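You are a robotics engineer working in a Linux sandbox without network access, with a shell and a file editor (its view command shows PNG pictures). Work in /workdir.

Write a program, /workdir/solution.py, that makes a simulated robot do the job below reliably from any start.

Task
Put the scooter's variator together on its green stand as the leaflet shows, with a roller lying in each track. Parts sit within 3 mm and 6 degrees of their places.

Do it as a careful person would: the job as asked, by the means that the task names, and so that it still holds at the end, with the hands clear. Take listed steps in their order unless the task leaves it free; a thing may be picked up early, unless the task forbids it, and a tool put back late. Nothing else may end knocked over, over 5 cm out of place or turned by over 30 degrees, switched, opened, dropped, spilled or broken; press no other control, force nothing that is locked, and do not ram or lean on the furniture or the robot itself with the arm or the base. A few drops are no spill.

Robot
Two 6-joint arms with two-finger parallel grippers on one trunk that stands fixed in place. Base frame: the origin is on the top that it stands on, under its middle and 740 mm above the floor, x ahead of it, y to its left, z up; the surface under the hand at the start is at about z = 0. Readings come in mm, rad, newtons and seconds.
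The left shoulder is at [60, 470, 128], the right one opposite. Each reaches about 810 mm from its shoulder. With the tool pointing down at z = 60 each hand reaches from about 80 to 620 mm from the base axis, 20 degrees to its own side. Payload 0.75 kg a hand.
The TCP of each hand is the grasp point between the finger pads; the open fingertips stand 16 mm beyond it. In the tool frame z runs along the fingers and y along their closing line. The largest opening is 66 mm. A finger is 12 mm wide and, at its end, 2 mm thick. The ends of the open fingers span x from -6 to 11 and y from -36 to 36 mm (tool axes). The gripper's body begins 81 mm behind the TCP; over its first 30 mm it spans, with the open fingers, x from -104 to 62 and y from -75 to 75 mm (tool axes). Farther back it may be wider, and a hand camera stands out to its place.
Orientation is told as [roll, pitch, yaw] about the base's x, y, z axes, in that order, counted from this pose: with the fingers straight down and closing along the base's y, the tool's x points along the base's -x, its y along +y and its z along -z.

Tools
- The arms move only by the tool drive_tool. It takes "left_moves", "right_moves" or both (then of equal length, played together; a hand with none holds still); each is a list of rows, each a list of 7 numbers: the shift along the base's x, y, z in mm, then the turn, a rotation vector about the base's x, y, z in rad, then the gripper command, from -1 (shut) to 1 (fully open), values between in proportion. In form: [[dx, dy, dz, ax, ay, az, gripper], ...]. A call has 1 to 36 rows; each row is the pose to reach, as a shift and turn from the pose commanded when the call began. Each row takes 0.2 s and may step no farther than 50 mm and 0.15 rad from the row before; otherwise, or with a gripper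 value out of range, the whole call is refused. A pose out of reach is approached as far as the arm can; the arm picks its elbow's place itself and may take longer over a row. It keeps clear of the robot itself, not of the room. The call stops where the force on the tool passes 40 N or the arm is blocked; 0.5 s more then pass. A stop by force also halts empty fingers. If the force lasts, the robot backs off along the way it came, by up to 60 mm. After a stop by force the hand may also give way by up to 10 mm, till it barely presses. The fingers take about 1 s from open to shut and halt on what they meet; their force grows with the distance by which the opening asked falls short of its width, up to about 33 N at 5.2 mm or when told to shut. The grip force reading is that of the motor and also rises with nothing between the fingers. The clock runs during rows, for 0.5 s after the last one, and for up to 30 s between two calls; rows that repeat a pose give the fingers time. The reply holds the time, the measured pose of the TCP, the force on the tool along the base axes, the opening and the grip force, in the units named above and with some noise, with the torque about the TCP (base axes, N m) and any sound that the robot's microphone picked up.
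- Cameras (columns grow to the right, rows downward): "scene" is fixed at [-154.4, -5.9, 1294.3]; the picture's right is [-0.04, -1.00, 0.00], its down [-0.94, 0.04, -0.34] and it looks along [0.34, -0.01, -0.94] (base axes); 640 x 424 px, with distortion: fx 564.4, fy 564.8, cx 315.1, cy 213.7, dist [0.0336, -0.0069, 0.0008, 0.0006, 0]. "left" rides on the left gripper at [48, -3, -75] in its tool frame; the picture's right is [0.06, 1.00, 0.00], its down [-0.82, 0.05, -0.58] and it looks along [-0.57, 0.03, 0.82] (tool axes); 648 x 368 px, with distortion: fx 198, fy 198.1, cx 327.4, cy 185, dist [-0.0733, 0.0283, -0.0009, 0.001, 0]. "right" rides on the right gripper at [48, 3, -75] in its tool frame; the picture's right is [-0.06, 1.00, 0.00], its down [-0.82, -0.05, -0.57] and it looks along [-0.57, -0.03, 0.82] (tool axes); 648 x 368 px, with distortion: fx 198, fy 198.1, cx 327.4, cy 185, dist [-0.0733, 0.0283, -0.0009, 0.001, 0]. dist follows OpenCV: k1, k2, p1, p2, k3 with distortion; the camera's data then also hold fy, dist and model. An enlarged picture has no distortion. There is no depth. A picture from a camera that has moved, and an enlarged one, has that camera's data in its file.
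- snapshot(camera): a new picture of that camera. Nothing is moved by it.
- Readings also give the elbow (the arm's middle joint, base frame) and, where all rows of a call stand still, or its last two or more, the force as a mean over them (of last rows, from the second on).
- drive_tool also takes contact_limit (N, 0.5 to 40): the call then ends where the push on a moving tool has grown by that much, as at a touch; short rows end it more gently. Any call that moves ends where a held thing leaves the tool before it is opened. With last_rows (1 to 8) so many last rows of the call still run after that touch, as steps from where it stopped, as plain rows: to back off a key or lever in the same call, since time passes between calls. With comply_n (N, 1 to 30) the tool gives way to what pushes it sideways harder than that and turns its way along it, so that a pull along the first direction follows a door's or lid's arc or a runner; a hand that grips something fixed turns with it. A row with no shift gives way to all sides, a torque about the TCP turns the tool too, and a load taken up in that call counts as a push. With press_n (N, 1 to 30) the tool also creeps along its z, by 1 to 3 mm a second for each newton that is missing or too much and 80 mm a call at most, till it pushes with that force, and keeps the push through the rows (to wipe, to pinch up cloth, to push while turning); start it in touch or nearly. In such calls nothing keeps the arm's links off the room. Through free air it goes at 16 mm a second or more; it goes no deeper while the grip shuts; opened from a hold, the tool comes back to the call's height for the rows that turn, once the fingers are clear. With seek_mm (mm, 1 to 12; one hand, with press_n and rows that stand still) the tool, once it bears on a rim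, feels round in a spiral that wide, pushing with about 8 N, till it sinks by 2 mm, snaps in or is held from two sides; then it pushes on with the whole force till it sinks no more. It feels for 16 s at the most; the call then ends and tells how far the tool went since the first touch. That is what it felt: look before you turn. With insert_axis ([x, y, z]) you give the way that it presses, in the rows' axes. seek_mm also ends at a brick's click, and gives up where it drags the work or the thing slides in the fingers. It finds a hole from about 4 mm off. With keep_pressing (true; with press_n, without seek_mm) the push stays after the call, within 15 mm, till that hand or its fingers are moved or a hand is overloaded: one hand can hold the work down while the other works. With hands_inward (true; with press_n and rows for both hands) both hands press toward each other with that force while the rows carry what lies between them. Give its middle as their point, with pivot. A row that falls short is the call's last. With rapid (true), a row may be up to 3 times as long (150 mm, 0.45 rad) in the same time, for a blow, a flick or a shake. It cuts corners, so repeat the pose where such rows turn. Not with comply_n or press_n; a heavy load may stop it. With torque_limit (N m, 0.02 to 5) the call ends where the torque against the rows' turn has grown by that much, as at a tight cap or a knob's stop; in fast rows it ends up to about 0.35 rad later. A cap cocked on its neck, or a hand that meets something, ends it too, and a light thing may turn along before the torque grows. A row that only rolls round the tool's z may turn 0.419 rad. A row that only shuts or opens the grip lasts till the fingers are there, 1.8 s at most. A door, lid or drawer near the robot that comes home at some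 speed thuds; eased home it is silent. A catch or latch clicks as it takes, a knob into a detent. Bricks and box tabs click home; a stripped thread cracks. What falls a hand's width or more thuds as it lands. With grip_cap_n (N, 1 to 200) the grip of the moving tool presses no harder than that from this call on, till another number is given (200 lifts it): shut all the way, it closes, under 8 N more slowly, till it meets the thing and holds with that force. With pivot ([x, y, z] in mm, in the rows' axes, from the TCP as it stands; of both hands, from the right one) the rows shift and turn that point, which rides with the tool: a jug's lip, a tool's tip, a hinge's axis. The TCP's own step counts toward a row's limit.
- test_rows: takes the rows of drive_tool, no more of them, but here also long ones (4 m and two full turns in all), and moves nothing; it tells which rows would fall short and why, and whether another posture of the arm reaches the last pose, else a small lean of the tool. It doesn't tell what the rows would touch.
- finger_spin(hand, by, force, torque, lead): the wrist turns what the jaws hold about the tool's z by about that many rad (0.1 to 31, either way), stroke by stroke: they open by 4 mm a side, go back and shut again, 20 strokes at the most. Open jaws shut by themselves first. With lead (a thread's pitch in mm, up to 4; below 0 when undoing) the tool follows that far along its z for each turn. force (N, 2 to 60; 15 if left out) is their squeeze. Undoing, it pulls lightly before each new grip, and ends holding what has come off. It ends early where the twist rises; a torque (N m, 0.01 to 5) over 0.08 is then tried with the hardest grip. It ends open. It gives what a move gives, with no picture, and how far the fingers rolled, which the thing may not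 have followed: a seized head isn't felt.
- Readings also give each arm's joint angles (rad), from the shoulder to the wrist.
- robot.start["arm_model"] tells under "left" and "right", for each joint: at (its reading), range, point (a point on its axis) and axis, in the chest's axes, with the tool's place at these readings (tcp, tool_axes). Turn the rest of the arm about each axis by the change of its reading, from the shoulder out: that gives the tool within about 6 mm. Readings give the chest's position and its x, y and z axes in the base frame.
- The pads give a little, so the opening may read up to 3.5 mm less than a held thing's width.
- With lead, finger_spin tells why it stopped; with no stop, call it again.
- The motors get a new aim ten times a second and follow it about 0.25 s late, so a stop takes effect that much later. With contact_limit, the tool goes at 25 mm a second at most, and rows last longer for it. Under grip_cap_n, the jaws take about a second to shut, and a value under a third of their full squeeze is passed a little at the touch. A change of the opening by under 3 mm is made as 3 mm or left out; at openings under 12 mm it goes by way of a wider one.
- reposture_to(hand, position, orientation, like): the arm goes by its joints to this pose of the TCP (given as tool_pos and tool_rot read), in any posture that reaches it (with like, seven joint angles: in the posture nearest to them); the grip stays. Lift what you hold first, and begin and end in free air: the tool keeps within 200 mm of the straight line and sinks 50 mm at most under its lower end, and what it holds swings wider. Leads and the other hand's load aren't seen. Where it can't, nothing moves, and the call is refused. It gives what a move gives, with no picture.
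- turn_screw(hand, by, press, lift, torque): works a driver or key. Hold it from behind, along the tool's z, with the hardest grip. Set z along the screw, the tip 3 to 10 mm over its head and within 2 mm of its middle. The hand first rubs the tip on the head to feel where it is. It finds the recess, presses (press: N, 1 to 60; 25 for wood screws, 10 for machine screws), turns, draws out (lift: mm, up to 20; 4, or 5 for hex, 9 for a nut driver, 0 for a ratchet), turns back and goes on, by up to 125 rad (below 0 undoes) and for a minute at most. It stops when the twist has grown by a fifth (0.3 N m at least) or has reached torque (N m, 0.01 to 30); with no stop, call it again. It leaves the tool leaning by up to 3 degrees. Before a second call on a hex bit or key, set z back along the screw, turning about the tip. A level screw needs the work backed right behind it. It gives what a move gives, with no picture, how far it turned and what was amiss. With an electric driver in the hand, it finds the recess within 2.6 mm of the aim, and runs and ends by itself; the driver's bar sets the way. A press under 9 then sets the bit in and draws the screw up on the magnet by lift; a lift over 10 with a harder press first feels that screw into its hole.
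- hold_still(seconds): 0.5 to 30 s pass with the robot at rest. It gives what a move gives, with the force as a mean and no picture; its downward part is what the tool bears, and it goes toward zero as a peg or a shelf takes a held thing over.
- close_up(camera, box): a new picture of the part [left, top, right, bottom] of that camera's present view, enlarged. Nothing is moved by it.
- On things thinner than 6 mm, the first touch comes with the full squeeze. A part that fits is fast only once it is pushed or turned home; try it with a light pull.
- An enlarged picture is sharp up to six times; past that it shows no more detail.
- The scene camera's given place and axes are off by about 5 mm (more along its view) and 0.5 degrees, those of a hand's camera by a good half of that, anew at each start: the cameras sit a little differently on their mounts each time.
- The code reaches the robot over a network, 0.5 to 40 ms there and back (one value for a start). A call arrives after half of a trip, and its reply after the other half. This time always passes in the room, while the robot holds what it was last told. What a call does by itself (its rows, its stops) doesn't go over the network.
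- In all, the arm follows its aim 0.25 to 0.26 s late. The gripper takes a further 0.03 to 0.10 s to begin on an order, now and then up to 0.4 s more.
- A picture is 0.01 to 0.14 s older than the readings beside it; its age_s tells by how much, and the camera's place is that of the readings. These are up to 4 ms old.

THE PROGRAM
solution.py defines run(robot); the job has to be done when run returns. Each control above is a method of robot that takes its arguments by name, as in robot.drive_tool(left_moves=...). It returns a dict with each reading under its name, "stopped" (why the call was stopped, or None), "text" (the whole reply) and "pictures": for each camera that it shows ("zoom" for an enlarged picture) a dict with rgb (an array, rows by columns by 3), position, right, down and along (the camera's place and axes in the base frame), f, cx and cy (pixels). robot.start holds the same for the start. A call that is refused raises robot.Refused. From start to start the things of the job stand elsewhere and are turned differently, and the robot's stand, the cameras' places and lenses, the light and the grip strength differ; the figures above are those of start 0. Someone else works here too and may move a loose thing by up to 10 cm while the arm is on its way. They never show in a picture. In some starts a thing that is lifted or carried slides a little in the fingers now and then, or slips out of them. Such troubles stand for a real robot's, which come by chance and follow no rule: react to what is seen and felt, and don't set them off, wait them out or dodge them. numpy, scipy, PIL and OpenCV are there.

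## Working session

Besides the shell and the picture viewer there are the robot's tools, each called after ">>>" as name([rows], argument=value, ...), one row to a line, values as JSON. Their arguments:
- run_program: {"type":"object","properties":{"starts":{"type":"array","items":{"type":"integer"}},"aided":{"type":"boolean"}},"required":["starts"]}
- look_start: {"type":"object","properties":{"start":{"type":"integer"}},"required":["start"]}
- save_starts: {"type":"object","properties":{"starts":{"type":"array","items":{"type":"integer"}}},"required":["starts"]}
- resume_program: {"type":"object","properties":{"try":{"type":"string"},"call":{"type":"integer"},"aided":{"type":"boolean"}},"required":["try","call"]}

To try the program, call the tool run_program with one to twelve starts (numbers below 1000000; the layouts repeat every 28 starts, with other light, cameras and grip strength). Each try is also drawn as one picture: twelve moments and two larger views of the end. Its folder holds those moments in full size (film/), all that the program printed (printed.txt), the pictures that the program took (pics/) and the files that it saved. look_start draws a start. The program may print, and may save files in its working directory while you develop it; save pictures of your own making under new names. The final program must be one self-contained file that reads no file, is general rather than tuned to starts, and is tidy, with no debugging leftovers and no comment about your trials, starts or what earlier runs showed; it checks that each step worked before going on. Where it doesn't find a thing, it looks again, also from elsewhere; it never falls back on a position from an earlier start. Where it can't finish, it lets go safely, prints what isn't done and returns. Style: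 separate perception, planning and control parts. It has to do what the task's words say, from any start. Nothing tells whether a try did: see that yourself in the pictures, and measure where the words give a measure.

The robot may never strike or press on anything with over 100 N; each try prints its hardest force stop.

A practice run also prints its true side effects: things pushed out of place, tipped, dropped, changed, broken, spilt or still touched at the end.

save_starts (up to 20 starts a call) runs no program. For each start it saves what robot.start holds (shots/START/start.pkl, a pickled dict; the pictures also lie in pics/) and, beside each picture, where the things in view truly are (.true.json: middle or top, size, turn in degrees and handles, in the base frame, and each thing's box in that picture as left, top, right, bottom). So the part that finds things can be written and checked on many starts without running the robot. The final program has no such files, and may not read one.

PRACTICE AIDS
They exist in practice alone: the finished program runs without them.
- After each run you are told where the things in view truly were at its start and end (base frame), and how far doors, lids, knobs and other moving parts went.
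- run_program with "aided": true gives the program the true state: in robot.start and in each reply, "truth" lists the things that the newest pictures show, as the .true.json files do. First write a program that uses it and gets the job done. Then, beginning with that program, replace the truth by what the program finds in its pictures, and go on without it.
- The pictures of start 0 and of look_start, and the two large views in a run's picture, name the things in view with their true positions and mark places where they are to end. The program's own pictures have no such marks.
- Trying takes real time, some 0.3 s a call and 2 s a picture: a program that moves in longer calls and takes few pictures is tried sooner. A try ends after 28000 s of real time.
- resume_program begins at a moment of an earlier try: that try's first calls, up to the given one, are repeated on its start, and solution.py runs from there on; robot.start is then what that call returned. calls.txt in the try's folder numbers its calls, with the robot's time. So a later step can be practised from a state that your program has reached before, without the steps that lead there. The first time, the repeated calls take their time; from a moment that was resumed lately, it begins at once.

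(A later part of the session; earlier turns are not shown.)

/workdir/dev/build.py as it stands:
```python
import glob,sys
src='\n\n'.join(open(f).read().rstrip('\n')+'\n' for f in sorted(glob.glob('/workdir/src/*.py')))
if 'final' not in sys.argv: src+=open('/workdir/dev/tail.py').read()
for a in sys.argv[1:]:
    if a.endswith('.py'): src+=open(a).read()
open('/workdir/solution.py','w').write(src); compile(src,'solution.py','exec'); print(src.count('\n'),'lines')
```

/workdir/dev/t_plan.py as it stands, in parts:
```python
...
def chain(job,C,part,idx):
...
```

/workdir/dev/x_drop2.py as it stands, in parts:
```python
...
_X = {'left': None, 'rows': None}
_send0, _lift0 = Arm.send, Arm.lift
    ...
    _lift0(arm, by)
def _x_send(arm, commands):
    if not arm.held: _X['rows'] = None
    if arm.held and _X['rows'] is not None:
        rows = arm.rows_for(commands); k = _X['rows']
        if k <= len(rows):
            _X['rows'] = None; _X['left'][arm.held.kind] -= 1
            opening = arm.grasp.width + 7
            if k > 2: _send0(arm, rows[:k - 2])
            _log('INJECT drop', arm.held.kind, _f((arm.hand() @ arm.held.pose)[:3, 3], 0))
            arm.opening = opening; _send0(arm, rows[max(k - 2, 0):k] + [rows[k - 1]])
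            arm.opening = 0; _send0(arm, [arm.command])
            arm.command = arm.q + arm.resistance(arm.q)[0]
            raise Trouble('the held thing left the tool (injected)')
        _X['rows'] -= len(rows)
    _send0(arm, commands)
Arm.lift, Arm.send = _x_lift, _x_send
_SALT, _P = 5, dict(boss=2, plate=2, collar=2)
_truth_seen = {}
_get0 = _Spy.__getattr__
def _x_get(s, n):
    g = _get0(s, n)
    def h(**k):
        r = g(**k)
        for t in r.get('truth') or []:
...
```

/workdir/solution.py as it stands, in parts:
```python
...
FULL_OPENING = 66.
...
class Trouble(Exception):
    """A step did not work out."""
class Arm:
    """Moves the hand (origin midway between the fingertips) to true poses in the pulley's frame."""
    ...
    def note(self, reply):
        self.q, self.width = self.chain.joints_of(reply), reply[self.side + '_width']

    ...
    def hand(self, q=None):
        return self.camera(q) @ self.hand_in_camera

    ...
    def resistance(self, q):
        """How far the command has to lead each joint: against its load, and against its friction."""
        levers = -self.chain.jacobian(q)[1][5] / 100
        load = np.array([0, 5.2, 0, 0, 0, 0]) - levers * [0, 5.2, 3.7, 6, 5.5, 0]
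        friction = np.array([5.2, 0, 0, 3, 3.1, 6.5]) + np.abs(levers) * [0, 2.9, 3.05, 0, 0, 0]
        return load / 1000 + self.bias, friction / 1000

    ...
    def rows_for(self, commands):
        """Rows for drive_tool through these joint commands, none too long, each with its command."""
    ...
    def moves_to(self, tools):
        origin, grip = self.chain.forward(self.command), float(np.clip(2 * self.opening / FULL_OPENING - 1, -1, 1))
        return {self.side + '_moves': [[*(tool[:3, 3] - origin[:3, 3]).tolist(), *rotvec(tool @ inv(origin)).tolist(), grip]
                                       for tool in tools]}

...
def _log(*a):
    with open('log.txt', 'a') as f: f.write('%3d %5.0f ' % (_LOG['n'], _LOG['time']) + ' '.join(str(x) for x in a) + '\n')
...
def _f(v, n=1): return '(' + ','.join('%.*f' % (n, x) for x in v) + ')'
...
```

>>> run_program(starts=[0,1,2,3,4,5,6,7,8,9,10,11], aided=true)

```text
start 0: the program ran to its end; ended at 722 s after 487 calls; force stops 0; side effects: none; picture: runs/049_start0/film.png
truly, at the start (base frame, mm): pulley boss middle [300.0, -215.0, 28.0], turned -115.0 degrees; roller weight middle [125.0, -47.0, 9.0], turned -105.0 degrees; roller weight middle [213.0, -59.0, 18.0], turned 28.0 degrees; roller weight middle [228.0, 179.0, 18.0], turned -172.0 degrees; roller weight middle [268.0, 127.0, 18.0], turned 58.0 degrees; roller weight middle [210.0, -126.0, 18.0], turned 79.0 degrees; roller weight middle [331.0, 175.0, 18.0], turned -84.0 degrees; slide piece middle [363.0, 54.0, 17.0], turned -132.0 degrees; slide piece middle [498.0, 144.0, 8.0], turned 158.0 degrees; slide piece middle [460.0, 137.0, 17.0], turned -14.0 degrees; ramp plate middle [310.0, -295.0, 23.0], turned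 -90.0 degrees; thrust collar middle [453.0, -13.0, 13.0], turned -127.0 degrees; variator pulley middle [325.0, -80.0, 47.0], turned -90.0 degrees; variator job board middle [340.0, -80.0, 15.0], turned -90.0 degrees; leaflet middle [619.0, -114.0, 133.0], turned -92.0 degrees
truly, at the end (base frame, mm): pulley boss middle [325.0, -80.0, 44.0], turned -103.0 degrees; roller weight middle [337.0, -59.0, 54.0], turned -120.0 degrees; roller weight middle [313.0, -58.0, 54.0], turned 120.0 degrees; roller weight middle [313.0, -100.0, 54.0], turned -120.0 degrees; roller weight middle [301.0, -80.0, 54.0], turned 0.0 degrees; roller weight middle [350.0, -80.0, 54.0], turned 0.0 degrees; roller weight middle [338.0, -102.0, 54.0], turned -60.0 degrees; slide piece middle [356.0, -62.0, 62.0], turned 30.0 degrees; slide piece middle [325.0, -115.0, 62.0], turned -90.0 degrees; slide piece middle [294.0, -62.0, 62.0], turned 153.0 degrees; ramp plate middle [325.0, -80.0, 69.0], turned -90.0 degrees; thrust collar middle [325.0, -80.0, 78.0], turned -130.0 degrees; yellow cloth middle [304.0, -577.0, 20.0], its own corners [[372.0, -480.0, 1.0], [299.0, -541.0, 1.0], [166.0, -579.0, 1.0], [406.0, -653.0, 1.0]], 32% lying open; variator pulley middle [325.0, -80.0, 47.0], turned -90.0 degrees; variator job board middle [340.0, -80.0, 15.0], turned -90.0 degrees
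Setback: the held thing left the tool (injected)
Setback: the held thing left the tool (injected)
Setback: the held thing left the tool (injected)
Setback: the held thing left the tool (injected)
The variator is put together.

start 1: the program ran to its end; ended at 704 s after 505 calls; force stops 0; side effects: none; picture: runs/049_start1/film.png
truly, at the start (base frame, mm): pulley boss middle [136.0, -41.0, 19.0], turned -134.0 degrees; roller weight middle [308.0, -76.0, 18.0], turned -45.0 degrees; roller weight middle [122.0, 36.0, 9.0], turned -18.0 degrees; roller weight middle [331.0, 91.0, 18.0], turned 0.0 degrees; roller weight middle [102.0, -85.0, 9.0], turned -157.0 degrees; roller weight middle [51.0, -103.0, 9.0], turned -172.0 degrees; roller weight middle [290.0, 68.0, 18.0], turned -34.0 degrees; slide piece middle [342.0, -4.0, 17.0], turned 112.0 degrees; slide piece middle [426.0, 105.0, 17.0], turned -126.0 degrees; slide piece middle [458.0, 44.0, 17.0], turned -104.0 degrees; ramp plate middle [310.0, -395.0, 23.0], turned -90.0 degrees; thrust collar middle [464.0, -75.0, 13.0], turned 69.0 degrees; variator pulley middle [325.0, -180.0, 47.0], turned -90.0 degrees; variator job board middle [340.0, -180.0, 15.0], turned -90.0 degrees; leaflet middle [603.0, -186.0, 133.0], turned -91.0 degrees
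truly, at the end (base frame, mm): roller weight middle [312.0, -159.0, 54.0], turned -60.0 degrees; roller weight middle [337.0, -202.0, 54.0], turned -58.0 degrees; roller weight middle [312.0, -201.0, 54.0], turned -120.0 degrees; slide piece middle [356.0, -163.0, 62.0], turned 30.0 degrees; slide piece middle [325.0, -216.0, 62.0], turned -91.0 degrees; slide piece middle [294.0, -162.0, 62.0], turned 150.0 degrees; ramp plate middle [324.0, -180.0, 69.0], turned -90.0 degrees; thrust collar middle [325.0, -181.0, 78.0], turned 118.0 degrees; variator pulley middle [325.0, -180.0, 47.0], turned -90.0 degrees; variator job board middle [340.0, -180.0, 15.0], turned -90.0 degrees; yellow cloth middle [304.0, -678.0, 20.0], its own corners [[371.0, -580.0, 1.0], [299.0, -641.0, 1.0], [166.0, -679.0, 1.0], [406.0, -753.0, 1.0]], 32% lying open; leaflet middle [603.0, -186.0, 133.0], turned -91.0 degrees
Setback: a boss is not where it was
Setback: the held thing left the tool (injected)
Setback: the held thing left the tool (injected)
Setback: the held thing left the tool (injected)
Setback: the held thing left the tool (injected)
Setback: the held thing left the tool (injected)
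The variator is put together.

start 2: the program ran to its end; ended at 818 s after 553 calls; force stops 0; side effects: none; picture: runs/049_start2/film.png
truly, at the start (base frame, mm): pulley boss middle [247.0, -225.0, 28.0], turned 72.0 degrees; roller weight middle [71.0, 18.0, 9.0], turned 20.0 degrees; roller weight middle [105.0, -125.0, 9.0], turned 68.0 degrees; roller weight middle [225.0, 183.0, 18.0], turned -136.0 degrees; roller weight middle [106.0, 147.0, 9.0], turned 124.0 degrees; roller weight middle [84.0, -68.0, 9.0], turned 67.0 degrees; roller weight middle [188.0, 205.0, 18.0], turned 95.0 degrees; slide piece middle [293.0, 40.0, 17.0], turned 75.0 degrees; slide piece middle [319.0, 135.0, 17.0], turned 61.0 degrees; slide piece middle [413.0, 98.0, 17.0], turned 121.0 degrees; ramp plate middle [260.0, -295.0, 23.0], turned -90.0 degrees; thrust collar middle [385.0, 39.0, 13.0], turned -3.0 degrees; variator pulley middle [275.0, -80.0, 47.0], turned -90.0 degrees; variator job board middle [290.0, -80.0, 15.0], turned -90.0 degrees; leaflet middle [566.0, -54.0, 133.0], turned -91.0 degrees
truly, at the end (base frame, mm): pulley boss middle [275.0, -80.0, 44.0], turned 66.0 degrees; roller weight middle [262.0, -59.0, 54.0], turned 120.0 degrees; roller weight middle [262.0, -102.0, 54.0], turned -120.0 degrees; roller weight middle [288.0, -101.0, 54.0], turned 119.0 degrees; slide piece middle [306.0, -62.0, 62.0], turned 30.0 degrees; slide piece middle [245.0, -62.0, 62.0], turned 150.0 degrees; slide piece middle [275.0, -115.0, 62.0], turned -90.0 degrees; ramp plate middle [275.0, -80.0, 69.0], turned -90.0 degrees; thrust collar middle [275.0, -80.0, 78.0], turned -16.0 degrees; yellow cloth middle [254.0, -577.0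, 20.0], its own corners [[322.0, -480.0, 1.0], [249.0, -541.0, 1.0], [116.0, -579.0, 1.0], [356.0, -653.0, 1.0]], 32% lying open; variator pulley middle [275.0, -80.0, 47.0], turned -90.0 degrees; variator job board middle [290.0, -80.0, 15.0], turned -90.0 degrees
Setback: the held thing left the tool (injected)
Setback: a roller is not where it was
Setback: the held thing left the tool (injected)
Setback: the held thing left the tool (injected)
Setback: the held thing left the tool (injected)
Setback: the held thing left the tool (injected)
The variator is put together.

start 3: the program ran to its end; ended at 627 s after 431 calls; force stops 0; side effects: none; picture: runs/049_start3/film.png
truly, at the start (base frame, mm): pulley boss middle [149.0, -111.0, 19.0], turned -71.0 degrees; roller weight middle [282.0, -313.0, 18.0], turned 131.0 degrees; roller weight middle [190.0, -1.0, 9.0], turned -121.0 degrees; roller weight middle [284.0, 82.0, 18.0], turned -153.0 degrees; roller weight middle [226.0, -121.0, 18.0], turned -137.0 degrees; roller weight middle [223.0, -228.0, 18.0], turned 148.0 degrees; roller weight middle [207.0, 85.0, 18.0], turned -60.0 degrees; slide piece middle [440.0, -68.0, 17.0], turned -167.0 degrees; slide piece middle [455.0, 84.0, 17.0], turned 25.0 degrees; slide piece middle [362.0, 99.0, 17.0], turned 42.0 degrees; ramp plate middle [310.0, -395.0, 23.0], turned -90.0 degrees; thrust collar middle [445.0, -103.0, 13.0], turned -6.0 degrees; variator pulley middle [325.0, -180.0, 47.0], turned -90.0 degrees; variator job board middle [340.0, -180.0, 15.0], turned -90.0 degrees; leaflet middle [619.0, -142.0, 133.0], turned -88.0 degrees
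truly, at the end (base frame, mm): roller weight middle [349.0, -180.0, 54.0], turned 0.0 degrees; roller weight middle [301.0, -180.0, 54.0], turned -180.0 degrees; roller weight middle [338.0, -202.0, 54.0], turned -60.0 degrees; roller weight middle [313.0, -158.0, 54.0], turned -60.0 degrees; roller weight middle [337.0, -159.0, 54.0], turned -120.0 degrees; roller weight middle [313.0, -201.0, 54.0], turned -120.0 degrees; slide piece middle [356.0, -162.0, 62.0], turned 30.0 degrees; slide piece middle [325.0, -215.0, 62.0], turned -90.0 degrees; slide piece middle [294.0, -163.0, 62.0], turned 149.0 degrees; ramp plate middle [325.0, -180.0, 69.0], turned -90.0 degrees; thrust collar middle [325.0, -180.0, 78.0], turned -12.0 degrees; variator pulley middle [325.0, -180.0, 47.0], turned -90.0 degrees; variator job board middle [340.0, -180.0, 15.0], turned -90.0 degrees; yellow cloth middle [304.0, -678.0, 20.0], its own corners [[371.0, -580.0, 1.0], [299.0, -641.0, 1.0], [166.0, -679.0, 1.0], [406.0, -753.0, 1.0]], 32% lying open; leaflet middle [619.0, -142.0, 133.0], turned -88.0 degrees
Setback: the held thing left the tool (injected)
Setback: the held thing left the tool (injected)
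Setback: the held thing left the tool (injected)
Setback: the held thing left the tool (injected)
Setback: the held thing left the tool (injected)
The variator is put together.

start 4: the program ran to its end; ended at 707 s after 490 calls; force stops 0; side effects: none; picture: runs/049_start4/film.png
truly, at the start (base frame, mm): pulley boss middle [160.0, -240.0, 19.0], turned 133.0 degrees; roller weight middle [217.0, -319.0, 18.0], turned -115.0 degrees; roller weight middle [158.0, 5.0, 9.0], turned 89.0 degrees; roller weight middle [235.0, 107.0, 18.0], turned -48.0 degrees; roller weight middle [155.0, 51.0, 9.0], turned -112.0 degrees; roller weight middle [110.0, -177.0, 9.0], turned -31.0 degrees; roller weight middle [347.0, 97.0, 18.0], turned -168.0 degrees; slide piece middle [436.0, -140.0, 17.0], turned 82.0 degrees; slide piece middle [458.0, 64.0, 17.0], turned 40.0 degrees; slide piece middle [361.0, 70.0, 17.0], turned -15.0 degrees; ramp plate middle [310.0, -395.0, 23.0], turned -90.0 degrees; thrust collar middle [434.0, -365.0, 13.0], turned -117.0 degrees; variator pulley middle [325.0, -180.0, 47.0], turned -90.0 degrees; variator job board middle [340.0, -180.0, 15.0], turned -90.0 degrees; leaflet middle [605.0, -207.0, 133.0], turned -89.0 degrees
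truly, at the end (base frame, mm): roller weight middle [350.0, -180.0, 54.0], turned 180.0 degrees; roller weight middle [313.0, -201.0, 54.0], turned 60.0 degrees; roller weight middle [337.0, -201.0, 54.0], turned 121.0 degrees; slide piece middle [355.0, -162.0, 62.0], turned 30.0 degrees; slide piece middle [325.0, -215.0, 62.0], turned -90.0 degrees; slide piece middle [294.0, -163.0, 62.0], turned 150.0 degrees; ramp plate middle [325.0, -180.0, 69.0], turned -90.0 degrees; thrust collar middle [325.0, -180.0, 78.0], turned -150.0 degrees; variator pulley middle [325.0, -180.0, 47.0], turned -90.0 degrees; variator job board middle [340.0, -180.0, 15.0], turned -90.0 degrees; yellow cloth middle [304.0, -677.0, 20.0], its own corners [[372.0, -580.0, 1.0], [300.0, -641.0, 1.0], [166.0, -679.0, 1.0], [406.0, -753.0, 1.0]], 32% lying open; leaflet middle [605.0, -207.0, 133.0], turned -89.0 degrees
Setback: the held thing left the tool (injected)
Setback: the held thing left the tool (injected)
Setback: the held thing left the tool (injected)
Setback: the held thing left the tool (injected)
Setback: the held thing left the tool (injected)
Setback: the held thing left the tool (injected)
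The variator is put together.

start 5: the program ran to its end; ended at 703 s after 486 calls; force stops 0; side effects: none; picture: runs/049_start5/film.png
truly, at the start (base frame, mm): pulley boss middle [207.0, -38.0, 28.0], turned -35.0 degrees; roller weight middle [207.0, -202.0, 18.0], turned 140.0 degrees; roller weight middle [253.0, 37.0, 18.0], turned 136.0 degrees; roller weight middle [355.0, 130.0, 18.0], turned 115.0 degrees; roller weight middle [155.0, -92.0, 9.0], turned -153.0 degrees; roller weight middle [164.0, 17.0, 9.0], turned -146.0 degrees; roller weight middle [173.0, 138.0, 7.0], turned -103.0 degrees; slide piece middle [429.0, -212.0, 17.0], turned 47.0 degrees; slide piece middle [405.0, 96.0, 17.0], turned -104.0 degrees; slide piece middle [358.0, 32.0, 17.0], turned 1.0 degrees; ramp plate middle [310.0, -345.0, 23.0], turned -90.0 degrees; thrust collar middle [420.0, -294.0, 13.0], turned 96.0 degrees; variator pulley middle [325.0, -130.0, 47.0], turned -90.0 degrees; variator job board middle [340.0, -130.0, 15.0], turned -90.0 degrees; leaflet middle [621.0, -134.0, 133.0], turned -87.0 degrees
truly, at the end (base frame, mm): pulley boss middle [325.0, -130.0, 44.0], turned -44.0 degrees; roller weight middle [349.0, -130.0, 54.0], turned 0.0 degrees; roller weight middle [300.0, -130.0, 54.0], turned 1.0 degrees; roller weight middle [338.0, -151.0, 54.0], turned 120.0 degrees; roller weight middle [313.0, -109.0, 54.0], turned -60.0 degrees; roller weight middle [312.0, -152.0, 54.0], turned 60.0 degrees; slide piece middle [355.0, -112.0, 62.0], turned 30.0 degrees; slide piece middle [325.0, -166.0, 62.0], turned -90.0 degrees; slide piece middle [294.0, -113.0, 62.0], turned 150.0 degrees; ramp plate middle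 [325.0, -130.0, 69.0], turned 30.0 degrees; thrust collar middle [325.0, -130.0, 78.0], turned 120.0 degrees; yellow cloth middle [304.0, -627.0, 20.0], its own corners [[372.0, -530.0, 1.0], [299.0, -591.0, 1.0], [166.0, -629.0, 1.0], [406.0, -703.0, 1.0]], 32% lying open; variator pulley middle [325.0, -130.0, 47.0], turned -90.0 degrees; variator job board middle [340.0, -130.0, 15.0], turned -90.0 degrees; leaflet middle [621.0, -134.0, 133.0], turned -87.0 degrees
Setback: the held thing left the tool (injected)
Setback: the held thing left the tool (injected)
Setback: the held thing left the tool (injected)
Setback: the held thing left the tool (injected)
Setback: the held thing left the tool (injected)
The variator is put together.

start 6: the program ran to its end; ended at 671 s after 495 calls; force stops 0; side effects: none; picture: runs/049_start6/film.png
truly, at the start (base frame, mm): pulley boss middle [220.0, -257.0, 28.0], turned -136.0 degrees; roller weight middle [119.0, 12.0, 9.0], turned 92.0 degrees; roller weight middle [216.0, -64.0, 18.0], turned 50.0 degrees; roller weight middle [247.0, 196.0, 18.0], turned 71.0 degrees; roller weight middle [132.0, -152.0, 9.0], turned -113.0 degrees; roller weight middle [269.0, 144.0, 18.0], turned -90.0 degrees; roller weight middle [263.0, 241.0, 9.0], turned -12.0 degrees; slide piece middle [452.0, 26.0, 17.0], turned 17.0 degrees; slide piece middle [467.0, 238.0, 8.0], turned -69.0 degrees; slide piece middle [388.0, 86.0, 17.0], turned -60.0 degrees; ramp plate middle [310.0, -295.0, 23.0], turned -90.0 degrees; thrust collar middle [404.0, -266.0, 13.0], turned 80.0 degrees; variator pulley middle [325.0, -80.0, 47.0], turned -90.0 degrees; variator job board middle [340.0, -80.0, 15.0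], turned -90.0 degrees; leaflet middle [608.0, -33.0, 133.0], turned -86.0 degrees
truly, at the end (base frame, mm): pulley boss middle [325.0, -80.0, 44.0], turned -138.0 degrees; roller weight middle [313.0, -58.0, 54.0], turned 120.0 degrees; roller weight middle [337.0, -59.0, 54.0], turned 60.0 degrees; roller weight middle [312.0, -101.0, 54.0], turned 60.0 degrees; roller weight middle [300.0, -80.0, 54.0], turned -179.0 degrees; roller weight middle [337.0, -101.0, 54.0], turned -60.0 degrees; slide piece middle [356.0, -62.0, 62.0], turned 33.0 degrees; slide piece middle [325.0, -116.0, 62.0], turned -90.0 degrees; slide piece middle [295.0, -62.0, 62.0], turned 150.0 degrees; ramp plate middle [325.0, -80.0, 69.0], turned -91.0 degrees; thrust collar middle [325.0, -80.0, 78.0], turned -165.0 degrees; yellow cloth middle [304.0, -577.0, 20.0], its own corners [[372.0, -480.0, 1.0], [299.0, -541.0, 1.0], [166.0, -579.0, 1.0], [406.0, -653.0, 1.0]], 32% lying open; variator pulley middle [325.0, -80.0, 47.0], turned -90.0 degrees; variator job board middle [340.0, -80.0, 15.0], turned -90.0 degrees
Setback: the held thing left the tool (injected)
Setback: the held thing left the tool (injected)
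Setback: the held thing left the tool (injected)
Setback: the held thing left the tool (injected)
Setback: the held thing left the tool (injected)
The variator is put together.

start 7: the program ran to its end; ended at 674 s after 481 calls; force stops 0; side effects: none; picture: runs/049_start7/film.png
truly, at the start (base frame, mm): pulley boss middle [244.0, -49.0, 29.0], turned -20.0 degrees; roller weight middle [186.0, -102.0, 7.0], turned 116.0 degrees; roller weight middle [296.0, 52.0, 18.0], turned 162.0 degrees; roller weight middle [250.0, 75.0, 18.0], turned -90.0 degrees; roller weight middle [164.0, -209.0, 9.0], turned 23.0 degrees; roller weight middle [215.0, -253.0, 18.0], turned 138.0 degrees; roller weight middle [296.0, 93.0, 18.0], turned -90.0 degrees; slide piece middle [450.0, -312.0, 17.0], turned 29.0 degrees; slide piece middle [397.0, -14.0, 17.0], turned 101.0 degrees; slide piece middle [427.0, 110.0, 17.0], turned 171.0 degrees; ramp plate middle [310.0, -395.0, 23.0], turned -90.0 degrees; thrust collar middle [366.0, -290.0, 13.0], turned 2.0 degrees; variator pulley middle [325.0, -180.0, 47.0], turned -90.0 degrees; variator job board middle [340.0, -180.0, 15.0], turned -90.0 degrees; leaflet middle [600.0, -147.0, 133.0], turned -87.0 degrees
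truly, at the end (base frame, mm): pulley boss middle [324.0, -180.0, 44.0], turned -46.0 degrees; roller weight middle [312.0, -158.0, 54.0], turned 120.0 degrees; roller weight middle [299.0, -180.0, 54.0], turned 0.0 degrees; roller weight middle [312.0, -201.0, 54.0], turned -120.0 degrees; roller weight middle [337.0, -159.0, 54.0], turned 60.0 degrees; roller weight middle [349.0, -181.0, 54.0], turned -1.0 degrees; roller weight middle [337.0, -202.0, 54.0], turned -60.0 degrees; slide piece middle [355.0, -163.0, 62.0], turned 30.0 degrees; slide piece middle [294.0, -162.0, 62.0], turned 150.0 degrees; slide piece middle [324.0, -216.0, 62.0], turned -90.0 degrees; ramp plate middle [324.0, -180.0, 69.0], turned -91.0 degrees; thrust collar middle [324.0, -181.0, 78.0], turned 62.0 degrees; variator pulley middle [324.0, -180.0, 47.0], turned -90.0 degrees; variator job board middle [340.0, -180.0, 15.0], turned -90.0 degrees; yellow cloth middle [304.0, -678.0, 20.0], its own corners [[371.0, -580.0, 1.0], [299.0, -641.0, 1.0], [166.0, -679.0, 1.0], [406.0, -753.0, 1.0]], 32% lying open; leaflet middle [600.0, -147.0, 133.0], turned -87.0 degrees
Setback: the held thing left the tool (injected)
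Setback: a boss is not where it was
Setback: the held thing left the tool (injected)
Setback: the held thing left the tool (injected)
Setback: the held thing left the tool (injected)
Setback: the held thing left the tool (injected)
Setback: a collar is not where it was
The variator is put together.

start 8: the program ran to its end; ended at 837 s after 519 calls; force stops 0; side effects: none; picture: runs/049_start8/film.png
truly, at the start (base frame, mm): pulley boss middle [170.0, 24.0, 19.0], turned 159.0 degrees; roller weight middle [75.0, -36.0, 9.0], turned -2.0 degrees; roller weight middle [284.0, 115.0, 18.0], turned -94.0 degrees; roller weight middle [250.0, 175.0, 18.0], turned -90.0 degrees; roller weight middle [150.0, -185.0, 9.0], turned 125.0 degrees; roller weight middle [240.0, 23.0, 18.0], turned -71.0 degrees; roller weight middle [345.0, 172.0, 18.0], turned 120.0 degrees; slide piece middle [458.0, -68.0, 17.0], turned -169.0 degrees; slide piece middle [468.0, 86.0, 17.0], turned 157.0 degrees; slide piece middle [428.0, 106.0, 17.0], turned -83.0 degrees; ramp plate middle [310.0, -295.0, 23.0], turned -90.0 degrees; thrust collar middle [428.0, -206.0, 13.0], turned -176.0 degrees; variator pulley middle [325.0, -80.0, 47.0], turned -90.0 degrees; variator job board middle [340.0, -80.0, 15.0], turned -90.0 degrees; leaflet middle [603.0, -128.0, 133.0], turned -89.0 degrees
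truly, at the end (base frame, mm): pulley boss middle [325.0, -80.0, 44.0], turned 163.0 degrees; roller weight middle [300.0, -80.0, 54.0], turned 180.0 degrees; roller weight middle [312.0, -101.0, 54.0], turned -120.0 degrees; roller weight middle [350.0, -80.0, 54.0], turned 0.0 degrees; roller weight middle [312.0, -58.0, 54.0], turned -60.0 degrees; roller weight middle [338.0, -101.0, 54.0], turned 120.0 degrees; slide piece middle [356.0, -62.0, 62.0], turned 30.0 degrees; slide piece middle [325.0, -115.0, 62.0], turned -91.0 degrees; slide piece middle [294.0, -63.0, 62.0], turned 150.0 degrees; ramp plate middle [325.0, -80.0, 69.0], turned -90.0 degrees; thrust collar middle [325.0, -80.0, 78.0], turned -156.0 degrees; yellow cloth middle [304.0, -577.0, 20.0], its own corners [[372.0, -480.0, 1.0], [299.0, -541.0, 1.0], [166.0, -579.0, 1.0], [406.0, -653.0, 1.0]], 32% lying open; variator pulley middle [325.0, -80.0, 47.0], turned -90.0 degrees; variator job board middle [340.0, -80.0, 15.0], turned -90.0 degrees; leaflet middle [603.0, -128.0, 133.0], turned -89.0 degrees
Setback: the held thing left the tool (injected)
Setback: the held thing left the tool (injected)
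Setback: the held thing left the tool (injected)
Setback: the held thing left the tool (injected)
Setback: the held thing left the tool (injected)
The variator is put together.

start 9: the program ran to its end; ended at 788 s after 502 calls; force stops 0; side effects: none; picture: runs/049_start9/film.png
truly, at the start (base frame, mm): pulley boss middle [212.0, -157.0, 28.0], turned 123.0 degrees; roller weight middle [241.0, -238.0, 18.0], turned 166.0 degrees; roller weight middle [286.0, 128.0, 18.0], turned -78.0 degrees; roller weight middle [337.0, 264.0, 9.0], turned 57.0 degrees; roller weight middle [170.0, 17.0, 9.0], turned 174.0 degrees; roller weight middle [167.0, 158.0, 9.0], turned -128.0 degrees; roller weight middle [288.0, 207.0, 18.0], turned 5.0 degrees; slide piece middle [488.0, 67.0, 8.0], turned 83.0 degrees; slide piece middle [397.0, 136.0, 17.0], turned -117.0 degrees; slide piece middle [396.0, 82.0, 17.0], turned 14.0 degrees; ramp plate middle [310.0, -295.0, 23.0], turned -90.0 degrees; thrust collar middle [347.0, -210.0, 13.0], turned 18.0 degrees; variator pulley middle [325.0, -80.0, 47.0], turned -90.0 degrees; variator job board middle [340.0, -80.0, 15.0], turned -90.0 degrees; leaflet middle [619.0, -81.0, 133.0], turned -87.0 degrees
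truly, at the end (base frame, mm): roller weight middle [349.0, -80.0, 54.0], turned 180.0 degrees; roller weight middle [300.0, -80.0, 54.0], turned 180.0 degrees; roller weight middle [338.0, -101.0, 54.0], turned -60.0 degrees; roller weight middle [312.0, -102.0, 54.0], turned 59.0 degrees; slide piece middle [294.0, -62.0, 62.0], turned 151.0 degrees; slide piece middle [325.0, -115.0, 62.0], turned -90.0 degrees; slide piece middle [356.0, -62.0, 62.0], turned 30.0 degrees; ramp plate middle [325.0, -79.0, 69.0], turned -90.0 degrees; thrust collar middle [325.0, -80.0, 78.0], turned 21.0 degrees; yellow cloth middle [304.0, -577.0, 20.0], its own corners [[372.0, -480.0, 1.0], [299.0, -541.0, 1.0], [166.0, -579.0, 1.0], [406.0, -653.0, 1.0]], 32% lying open; variator pulley middle [325.0, -80.0, 47.0], turned -90.0 degrees; variator job board middle [340.0, -80.0, 15.0], turned -90.0 degrees
Setback: the held thing left the tool (injected)
Setback: the held thing left the tool (injected)
Setback: a slide is not where it was
Setback: the held thing left the tool (injected)
Setback: the held thing left the tool (injected)
The variator is put together.

start 10: the program ran to its end; ended at 773 s after 507 calls; force stops 0; side effects: none; picture: runs/049_start10/film.png
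truly, at the start (base frame, mm): pulley boss middle [234.0, 63.0, 29.0], turned -94.0 degrees; roller weight middle [214.0, -59.0, 18.0], turned -48.0 degrees; roller weight middle [185.0, -1.0, 7.0], turned 122.0 degrees; roller weight middle [195.0, 212.0, 9.0], turned 65.0 degrees; roller weight middle [183.0, -164.0, 7.0], turned -57.0 degrees; roller weight middle [173.0, 159.0, 9.0], turned 18.0 degrees; roller weight middle [241.0, 196.0, 18.0], turned -59.0 degrees; slide piece middle [433.0, 39.0, 17.0], turned 151.0 degrees; slide piece middle [443.0, 209.0, 17.0], turned -158.0 degrees; slide piece middle [365.0, 149.0, 17.0], turned -122.0 degrees; ramp plate middle [310.0, -295.0, 23.0], turned -90.0 degrees; thrust collar middle [364.0, -221.0, 13.0], turned -173.0 degrees; yellow cloth middle [304.0, -578.0, 20.0], its own corners [[371.0, -480.0, 1.0], [299.0, -541.0, 1.0], [166.0, -579.0, 1.0], [406.0, -653.0, 1.0]], 32% lying open; variator pulley middle [325.0, -80.0, 47.0], turned -90.0 degrees; variator job board middle [340.0, -80.0, 15.0], turned -90.0 degrees
truly, at the end (base frame, mm): pulley boss middle [325.0, -80.0, 44.0], turned -102.0 degrees; roller weight middle [337.0, -59.0, 54.0], turned -120.0 degrees; roller weight middle [313.0, -58.0, 54.0], turned 120.0 degrees; roller weight middle [337.0, -102.0, 54.0], turned 120.0 degrees; roller weight middle [350.0, -80.0, 54.0], turned -180.0 degrees; roller weight middle [300.0, -80.0, 54.0], turned 0.0 degrees; roller weight middle [312.0, -102.0, 54.0], turned -120.0 degrees; slide piece middle [356.0, -62.0, 62.0], turned 30.0 degrees; slide piece middle [325.0, -115.0, 62.0], turned -88.0 degrees; slide piece middle [294.0, -63.0, 62.0], turned 150.0 degrees; ramp plate middle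 [325.0, -80.0, 69.0], turned -90.0 degrees; thrust collar middle [325.0, -80.0, 78.0], turned -172.0 degrees; yellow cloth middle [304.0, -578.0, 20.0], its own corners [[371.0, -480.0, 1.0], [299.0, -541.0, 1.0], [166.0, -579.0, 1.0], [406.0, -653.0, 1.0]], 32% lying open; variator pulley middle [325.0, -80.0, 47.0], turned -90.0 degrees; variator job board middle [340.0, -80.0, 15.0], turned -90.0 degrees
Setback: the held thing left the tool (injected)
Setback: the held thing left the tool (injected)
Setback: the held thing left the tool (injected)
Setback: the held thing left the tool (injected)
The variator is put together.

start 11: the program ran to its end; ended at 691 s after 491 calls; force stops 0; side effects: none; picture: runs/049_start11/film.png
truly, at the start (base frame, mm): pulley boss middle [288.0, -76.0, 28.0], turned -23.0 degrees; roller weight middle [216.0, -263.0, 18.0], turned -6.0 degrees; roller weight middle [169.0, -226.0, 9.0], turned 86.0 degrees; roller weight middle [247.0, 104.0, 18.0], turned 170.0 degrees; roller weight middle [60.0, -100.0, 9.0], turned -65.0 degrees; roller weight middle [127.0, -128.0, 9.0], turned -130.0 degrees; roller weight middle [315.0, 75.0, 18.0], turned -90.0 degrees; slide piece middle [369.0, -282.0, 17.0], turned 112.0 degrees; slide piece middle [453.0, -5.0, 17.0], turned 116.0 degrees; slide piece middle [405.0, 59.0, 17.0], turned 77.0 degrees; ramp plate middle [310.0, -395.0, 23.0], turned -90.0 degrees; thrust collar middle [437.0, -355.0, 13.0], turned 64.0 degrees; variator pulley middle [325.0, -180.0, 47.0], turned -90.0 degrees; variator job board middle [340.0, -180.0, 15.0], turned -90.0 degrees; leaflet middle [590.0, -232.0, 133.0], turned -89.0 degrees
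truly, at the end (base frame, mm): pulley boss middle [325.0, -180.0, 44.0], turned -30.0 degrees; roller weight middle [349.0, -180.0, 54.0], turned 0.0 degrees; roller weight middle [337.0, -158.0, 54.0], turned 60.0 degrees; roller weight middle [337.0, -201.0, 54.0], turned 120.0 degrees; roller weight middle [313.0, -160.0, 54.0], turned -61.0 degrees; roller weight middle [313.0, -201.0, 54.0], turned -118.0 degrees; slide piece middle [355.0, -163.0, 62.0], turned 30.0 degrees; slide piece middle [294.0, -163.0, 62.0], turned 150.0 degrees; slide piece middle [324.0, -216.0, 62.0], turned -90.0 degrees; ramp plate middle [325.0, -180.0, 69.0], turned -90.0 degrees; thrust collar middle [325.0, -180.0, 78.0], turned 100.0 degrees; variator pulley middle [325.0, -180.0, 47.0], turned -90.0 degrees; variator job board middle [340.0, -180.0, 15.0], turned -90.0 degrees; yellow cloth middle [304.0, -678.0, 20.0], its own corners [[371.0, -580.0, 1.0], [299.0, -641.0, 1.0], [166.0, -679.0, 1.0], [406.0, -753.0, 1.0]], 32% lying open; leaflet middle [590.0, -232.0, 133.0], turned -89.0 degrees
Setback: the held thing left the tool (injected)
Setback: a slide is not where it was
Setback: the held thing left the tool (injected)
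Setback: the held thing left the tool (injected)
Setback: the held thing left the tool (injected)
The variator is put together.
```

```bash
cd /workdir/runs && for d in 049_start{0..11}; do awk '/INJECT drop/{printf "%s%s>", $5,$6; w=1} w&&/PLAN/{for(i=1;i<=NF;i++) if($i=="tips") printf "%s%s%s  ", substr($4,1,1), $(i+1), ($(i+3)=="False"?"":"*"); w=0} END{print ""}' $d/log.txt; done
```

```text
boss(1,-1,122)>r(-116,-45,21)  plate(0,1,95)>c(127,66,12)*  collar(20,-91,98)>c(17,-92,12)  collar(19,-91,47)>c(20,-91,12)*  
boss(0,1,111)>r(-274,77,11)  plate(-18,-216,69)>p(-19,-215,20)  plate(-1,-1,97)>c(139,104,13)  collar(1,-1,102)>c(2,2,85)*  collar(0,-125,33)>c(-1,-124,11)  
boss(0,-0,115)>r(-171,-45,13)  plate(-2,1,107)>p(-1,0,85)*  plate(2,-18,110)>p(41,-86,21)  collar(-1,-1,105)>c(-1,-1,82)*  collar(2,-129,30)>c(2,-129,12)  
boss(-88,33,96)>b(-89,33,39)  boss(-88,32,62)>b(-88,31,39)  plate(-1,1,102)>c(121,76,13)  collar(119,76,79)>c(116,74,12)  collar(1,-1,93)>
boss(-165,-59,53)>b(-166,-61,24)*  boss(-59,-97,50)>b(-58,-98,40)  plate(-15,-216,51)>p(-17,-215,21)*  plate(3,-130,9)>p(5,-130,13)  collar(-1,1,112)>c(-1,0,82)*  collar(40,-91,73)>c(41,-94,12)  
boss(-116,95,61)>b(-117,92,39)  boss(0,1,129)>r(-121,-72,20)  plate(-7,-74,93)>p(-5,-70,46)*  plate(-2,-129,29)>p(-2,-128,14)  collar(2,-1,97)>
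boss(-106,-178,63)>b(-106,-178,40)  boss(1,-2,115)>r(-197,-70,4)  plate(-0,0,106)>c(79,-186,12)  collar(25,-61,89)>c(25,-62,22)  collar(3,-5,111)>c(26,-105,12)  
boss(1,-1,119)>b(80,287,24)*  plate(-19,-213,72)>p(-19,-212,20)  plate(-15,-178,75)>p(-16,-177,18)  collar(28,-82,85)>c(21,-60,24)*  collar(-6,-125,33)>c(-8,-125,11)  
boss(-153,106,54)>b(-155,106,25)*  boss(-1,-122,50)>b(-2,-122,39)  plate(-13,-144,82)>p(-12,-142,14)  plate(0,1,102)>c(102,-126,12)  collar(0,1,103)>
boss(-114,-77,60)>b(-113,-77,34)*  boss(81,-132,38)>b(84,-130,46)  plate(-1,1,98)>c(23,-130,12)  collar(-3,0,100)>
boss(-92,142,64)>b(-94,140,42)  boss(2,-0,116)>r(-138,-85,5)*  plate(-0,-0,97)>c(41,-141,12)  collar(-0,1,111)>
boss(2,-1,113)>r(-110,-83,21)  plate(0,-0,99)>c(111,-174,12)  collar(111,-175,52)>c(110,-174,13)  collar(0,-1,100)>c(0,-0,82)*  
```

```bash
cd /workdir && python - <<'E'
s=open('dev/x_drop2.py').read()
a=s.index("def _x_send"); b=s.index("Arm.lift, Arm.send")
s=s[:a]+'''def _x_send(arm, commands):
    if not arm.held: _X['rows'] = None
    if arm.held and _X['rows'] is not None:
        rows = arm.rows_for(commands)
        P = np.array([arm.hand(q)[:3, 3] for q in rows])
        moving = np.nonzero(np.linalg.norm(np.diff(P[:, :2], axis=0), axis=1) > 10)[0]
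        if len(moving) > 1:
            rng = _X['rng']
            near = [k for k in moving if 20 < np.hypot(*P[k + 1, :2]) < 100]
            k = int(rng.choice(near if near and rng.random() < 0.65 else moving)) + 1
            _X['rows'] = None; _X['left'][arm.held.kind] -= 1
            rows = rows[:min(k + 2, 34)]; side = arm.side
            moves = arm.moves_to(map(arm.chain.forward, rows))
            for row in moves[side + '_moves'][max(k - 1, 0):]: row[6] = float(2 * (arm.grasp.width + 7) / FULL_OPENING - 1)
            moves[side + '_moves'].append(list(moves[side + '_moves'][-1]))
            _log('INJECT drop', arm.held.kind, _f((arm.hand(rows[min(k, len(rows) - 1)]) @ arm.held.pose)[:3, 3], 0))
            reply = arm.robot.drive_tool(**moves); arm.note(reply)
            arm.command = rows[-1] if not reply['stopped'] else arm.q + arm.resistance(arm.q)[0]
            arm.opening = 0; _send0(arm, [arm.command])
            arm.command = arm.q + arm.resistance(arm.q)[0]
            raise Trouble('injected')
    _send0(arm, commands)
'''+s[b:]
s=s.replace("dict(boss=2, plate=2, collar=2)","dict(boss=2, plate=2, collar=2)").replace("_SALT, _P = 5","_SALT, _P = 6")
open('dev/x_drop3.py','w').write(s)
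E
python dev/build.py dev/x_drop3.py && python -c "import ast;ast.parse(open('solution.py').read())"
```

```text
2189 lines
```

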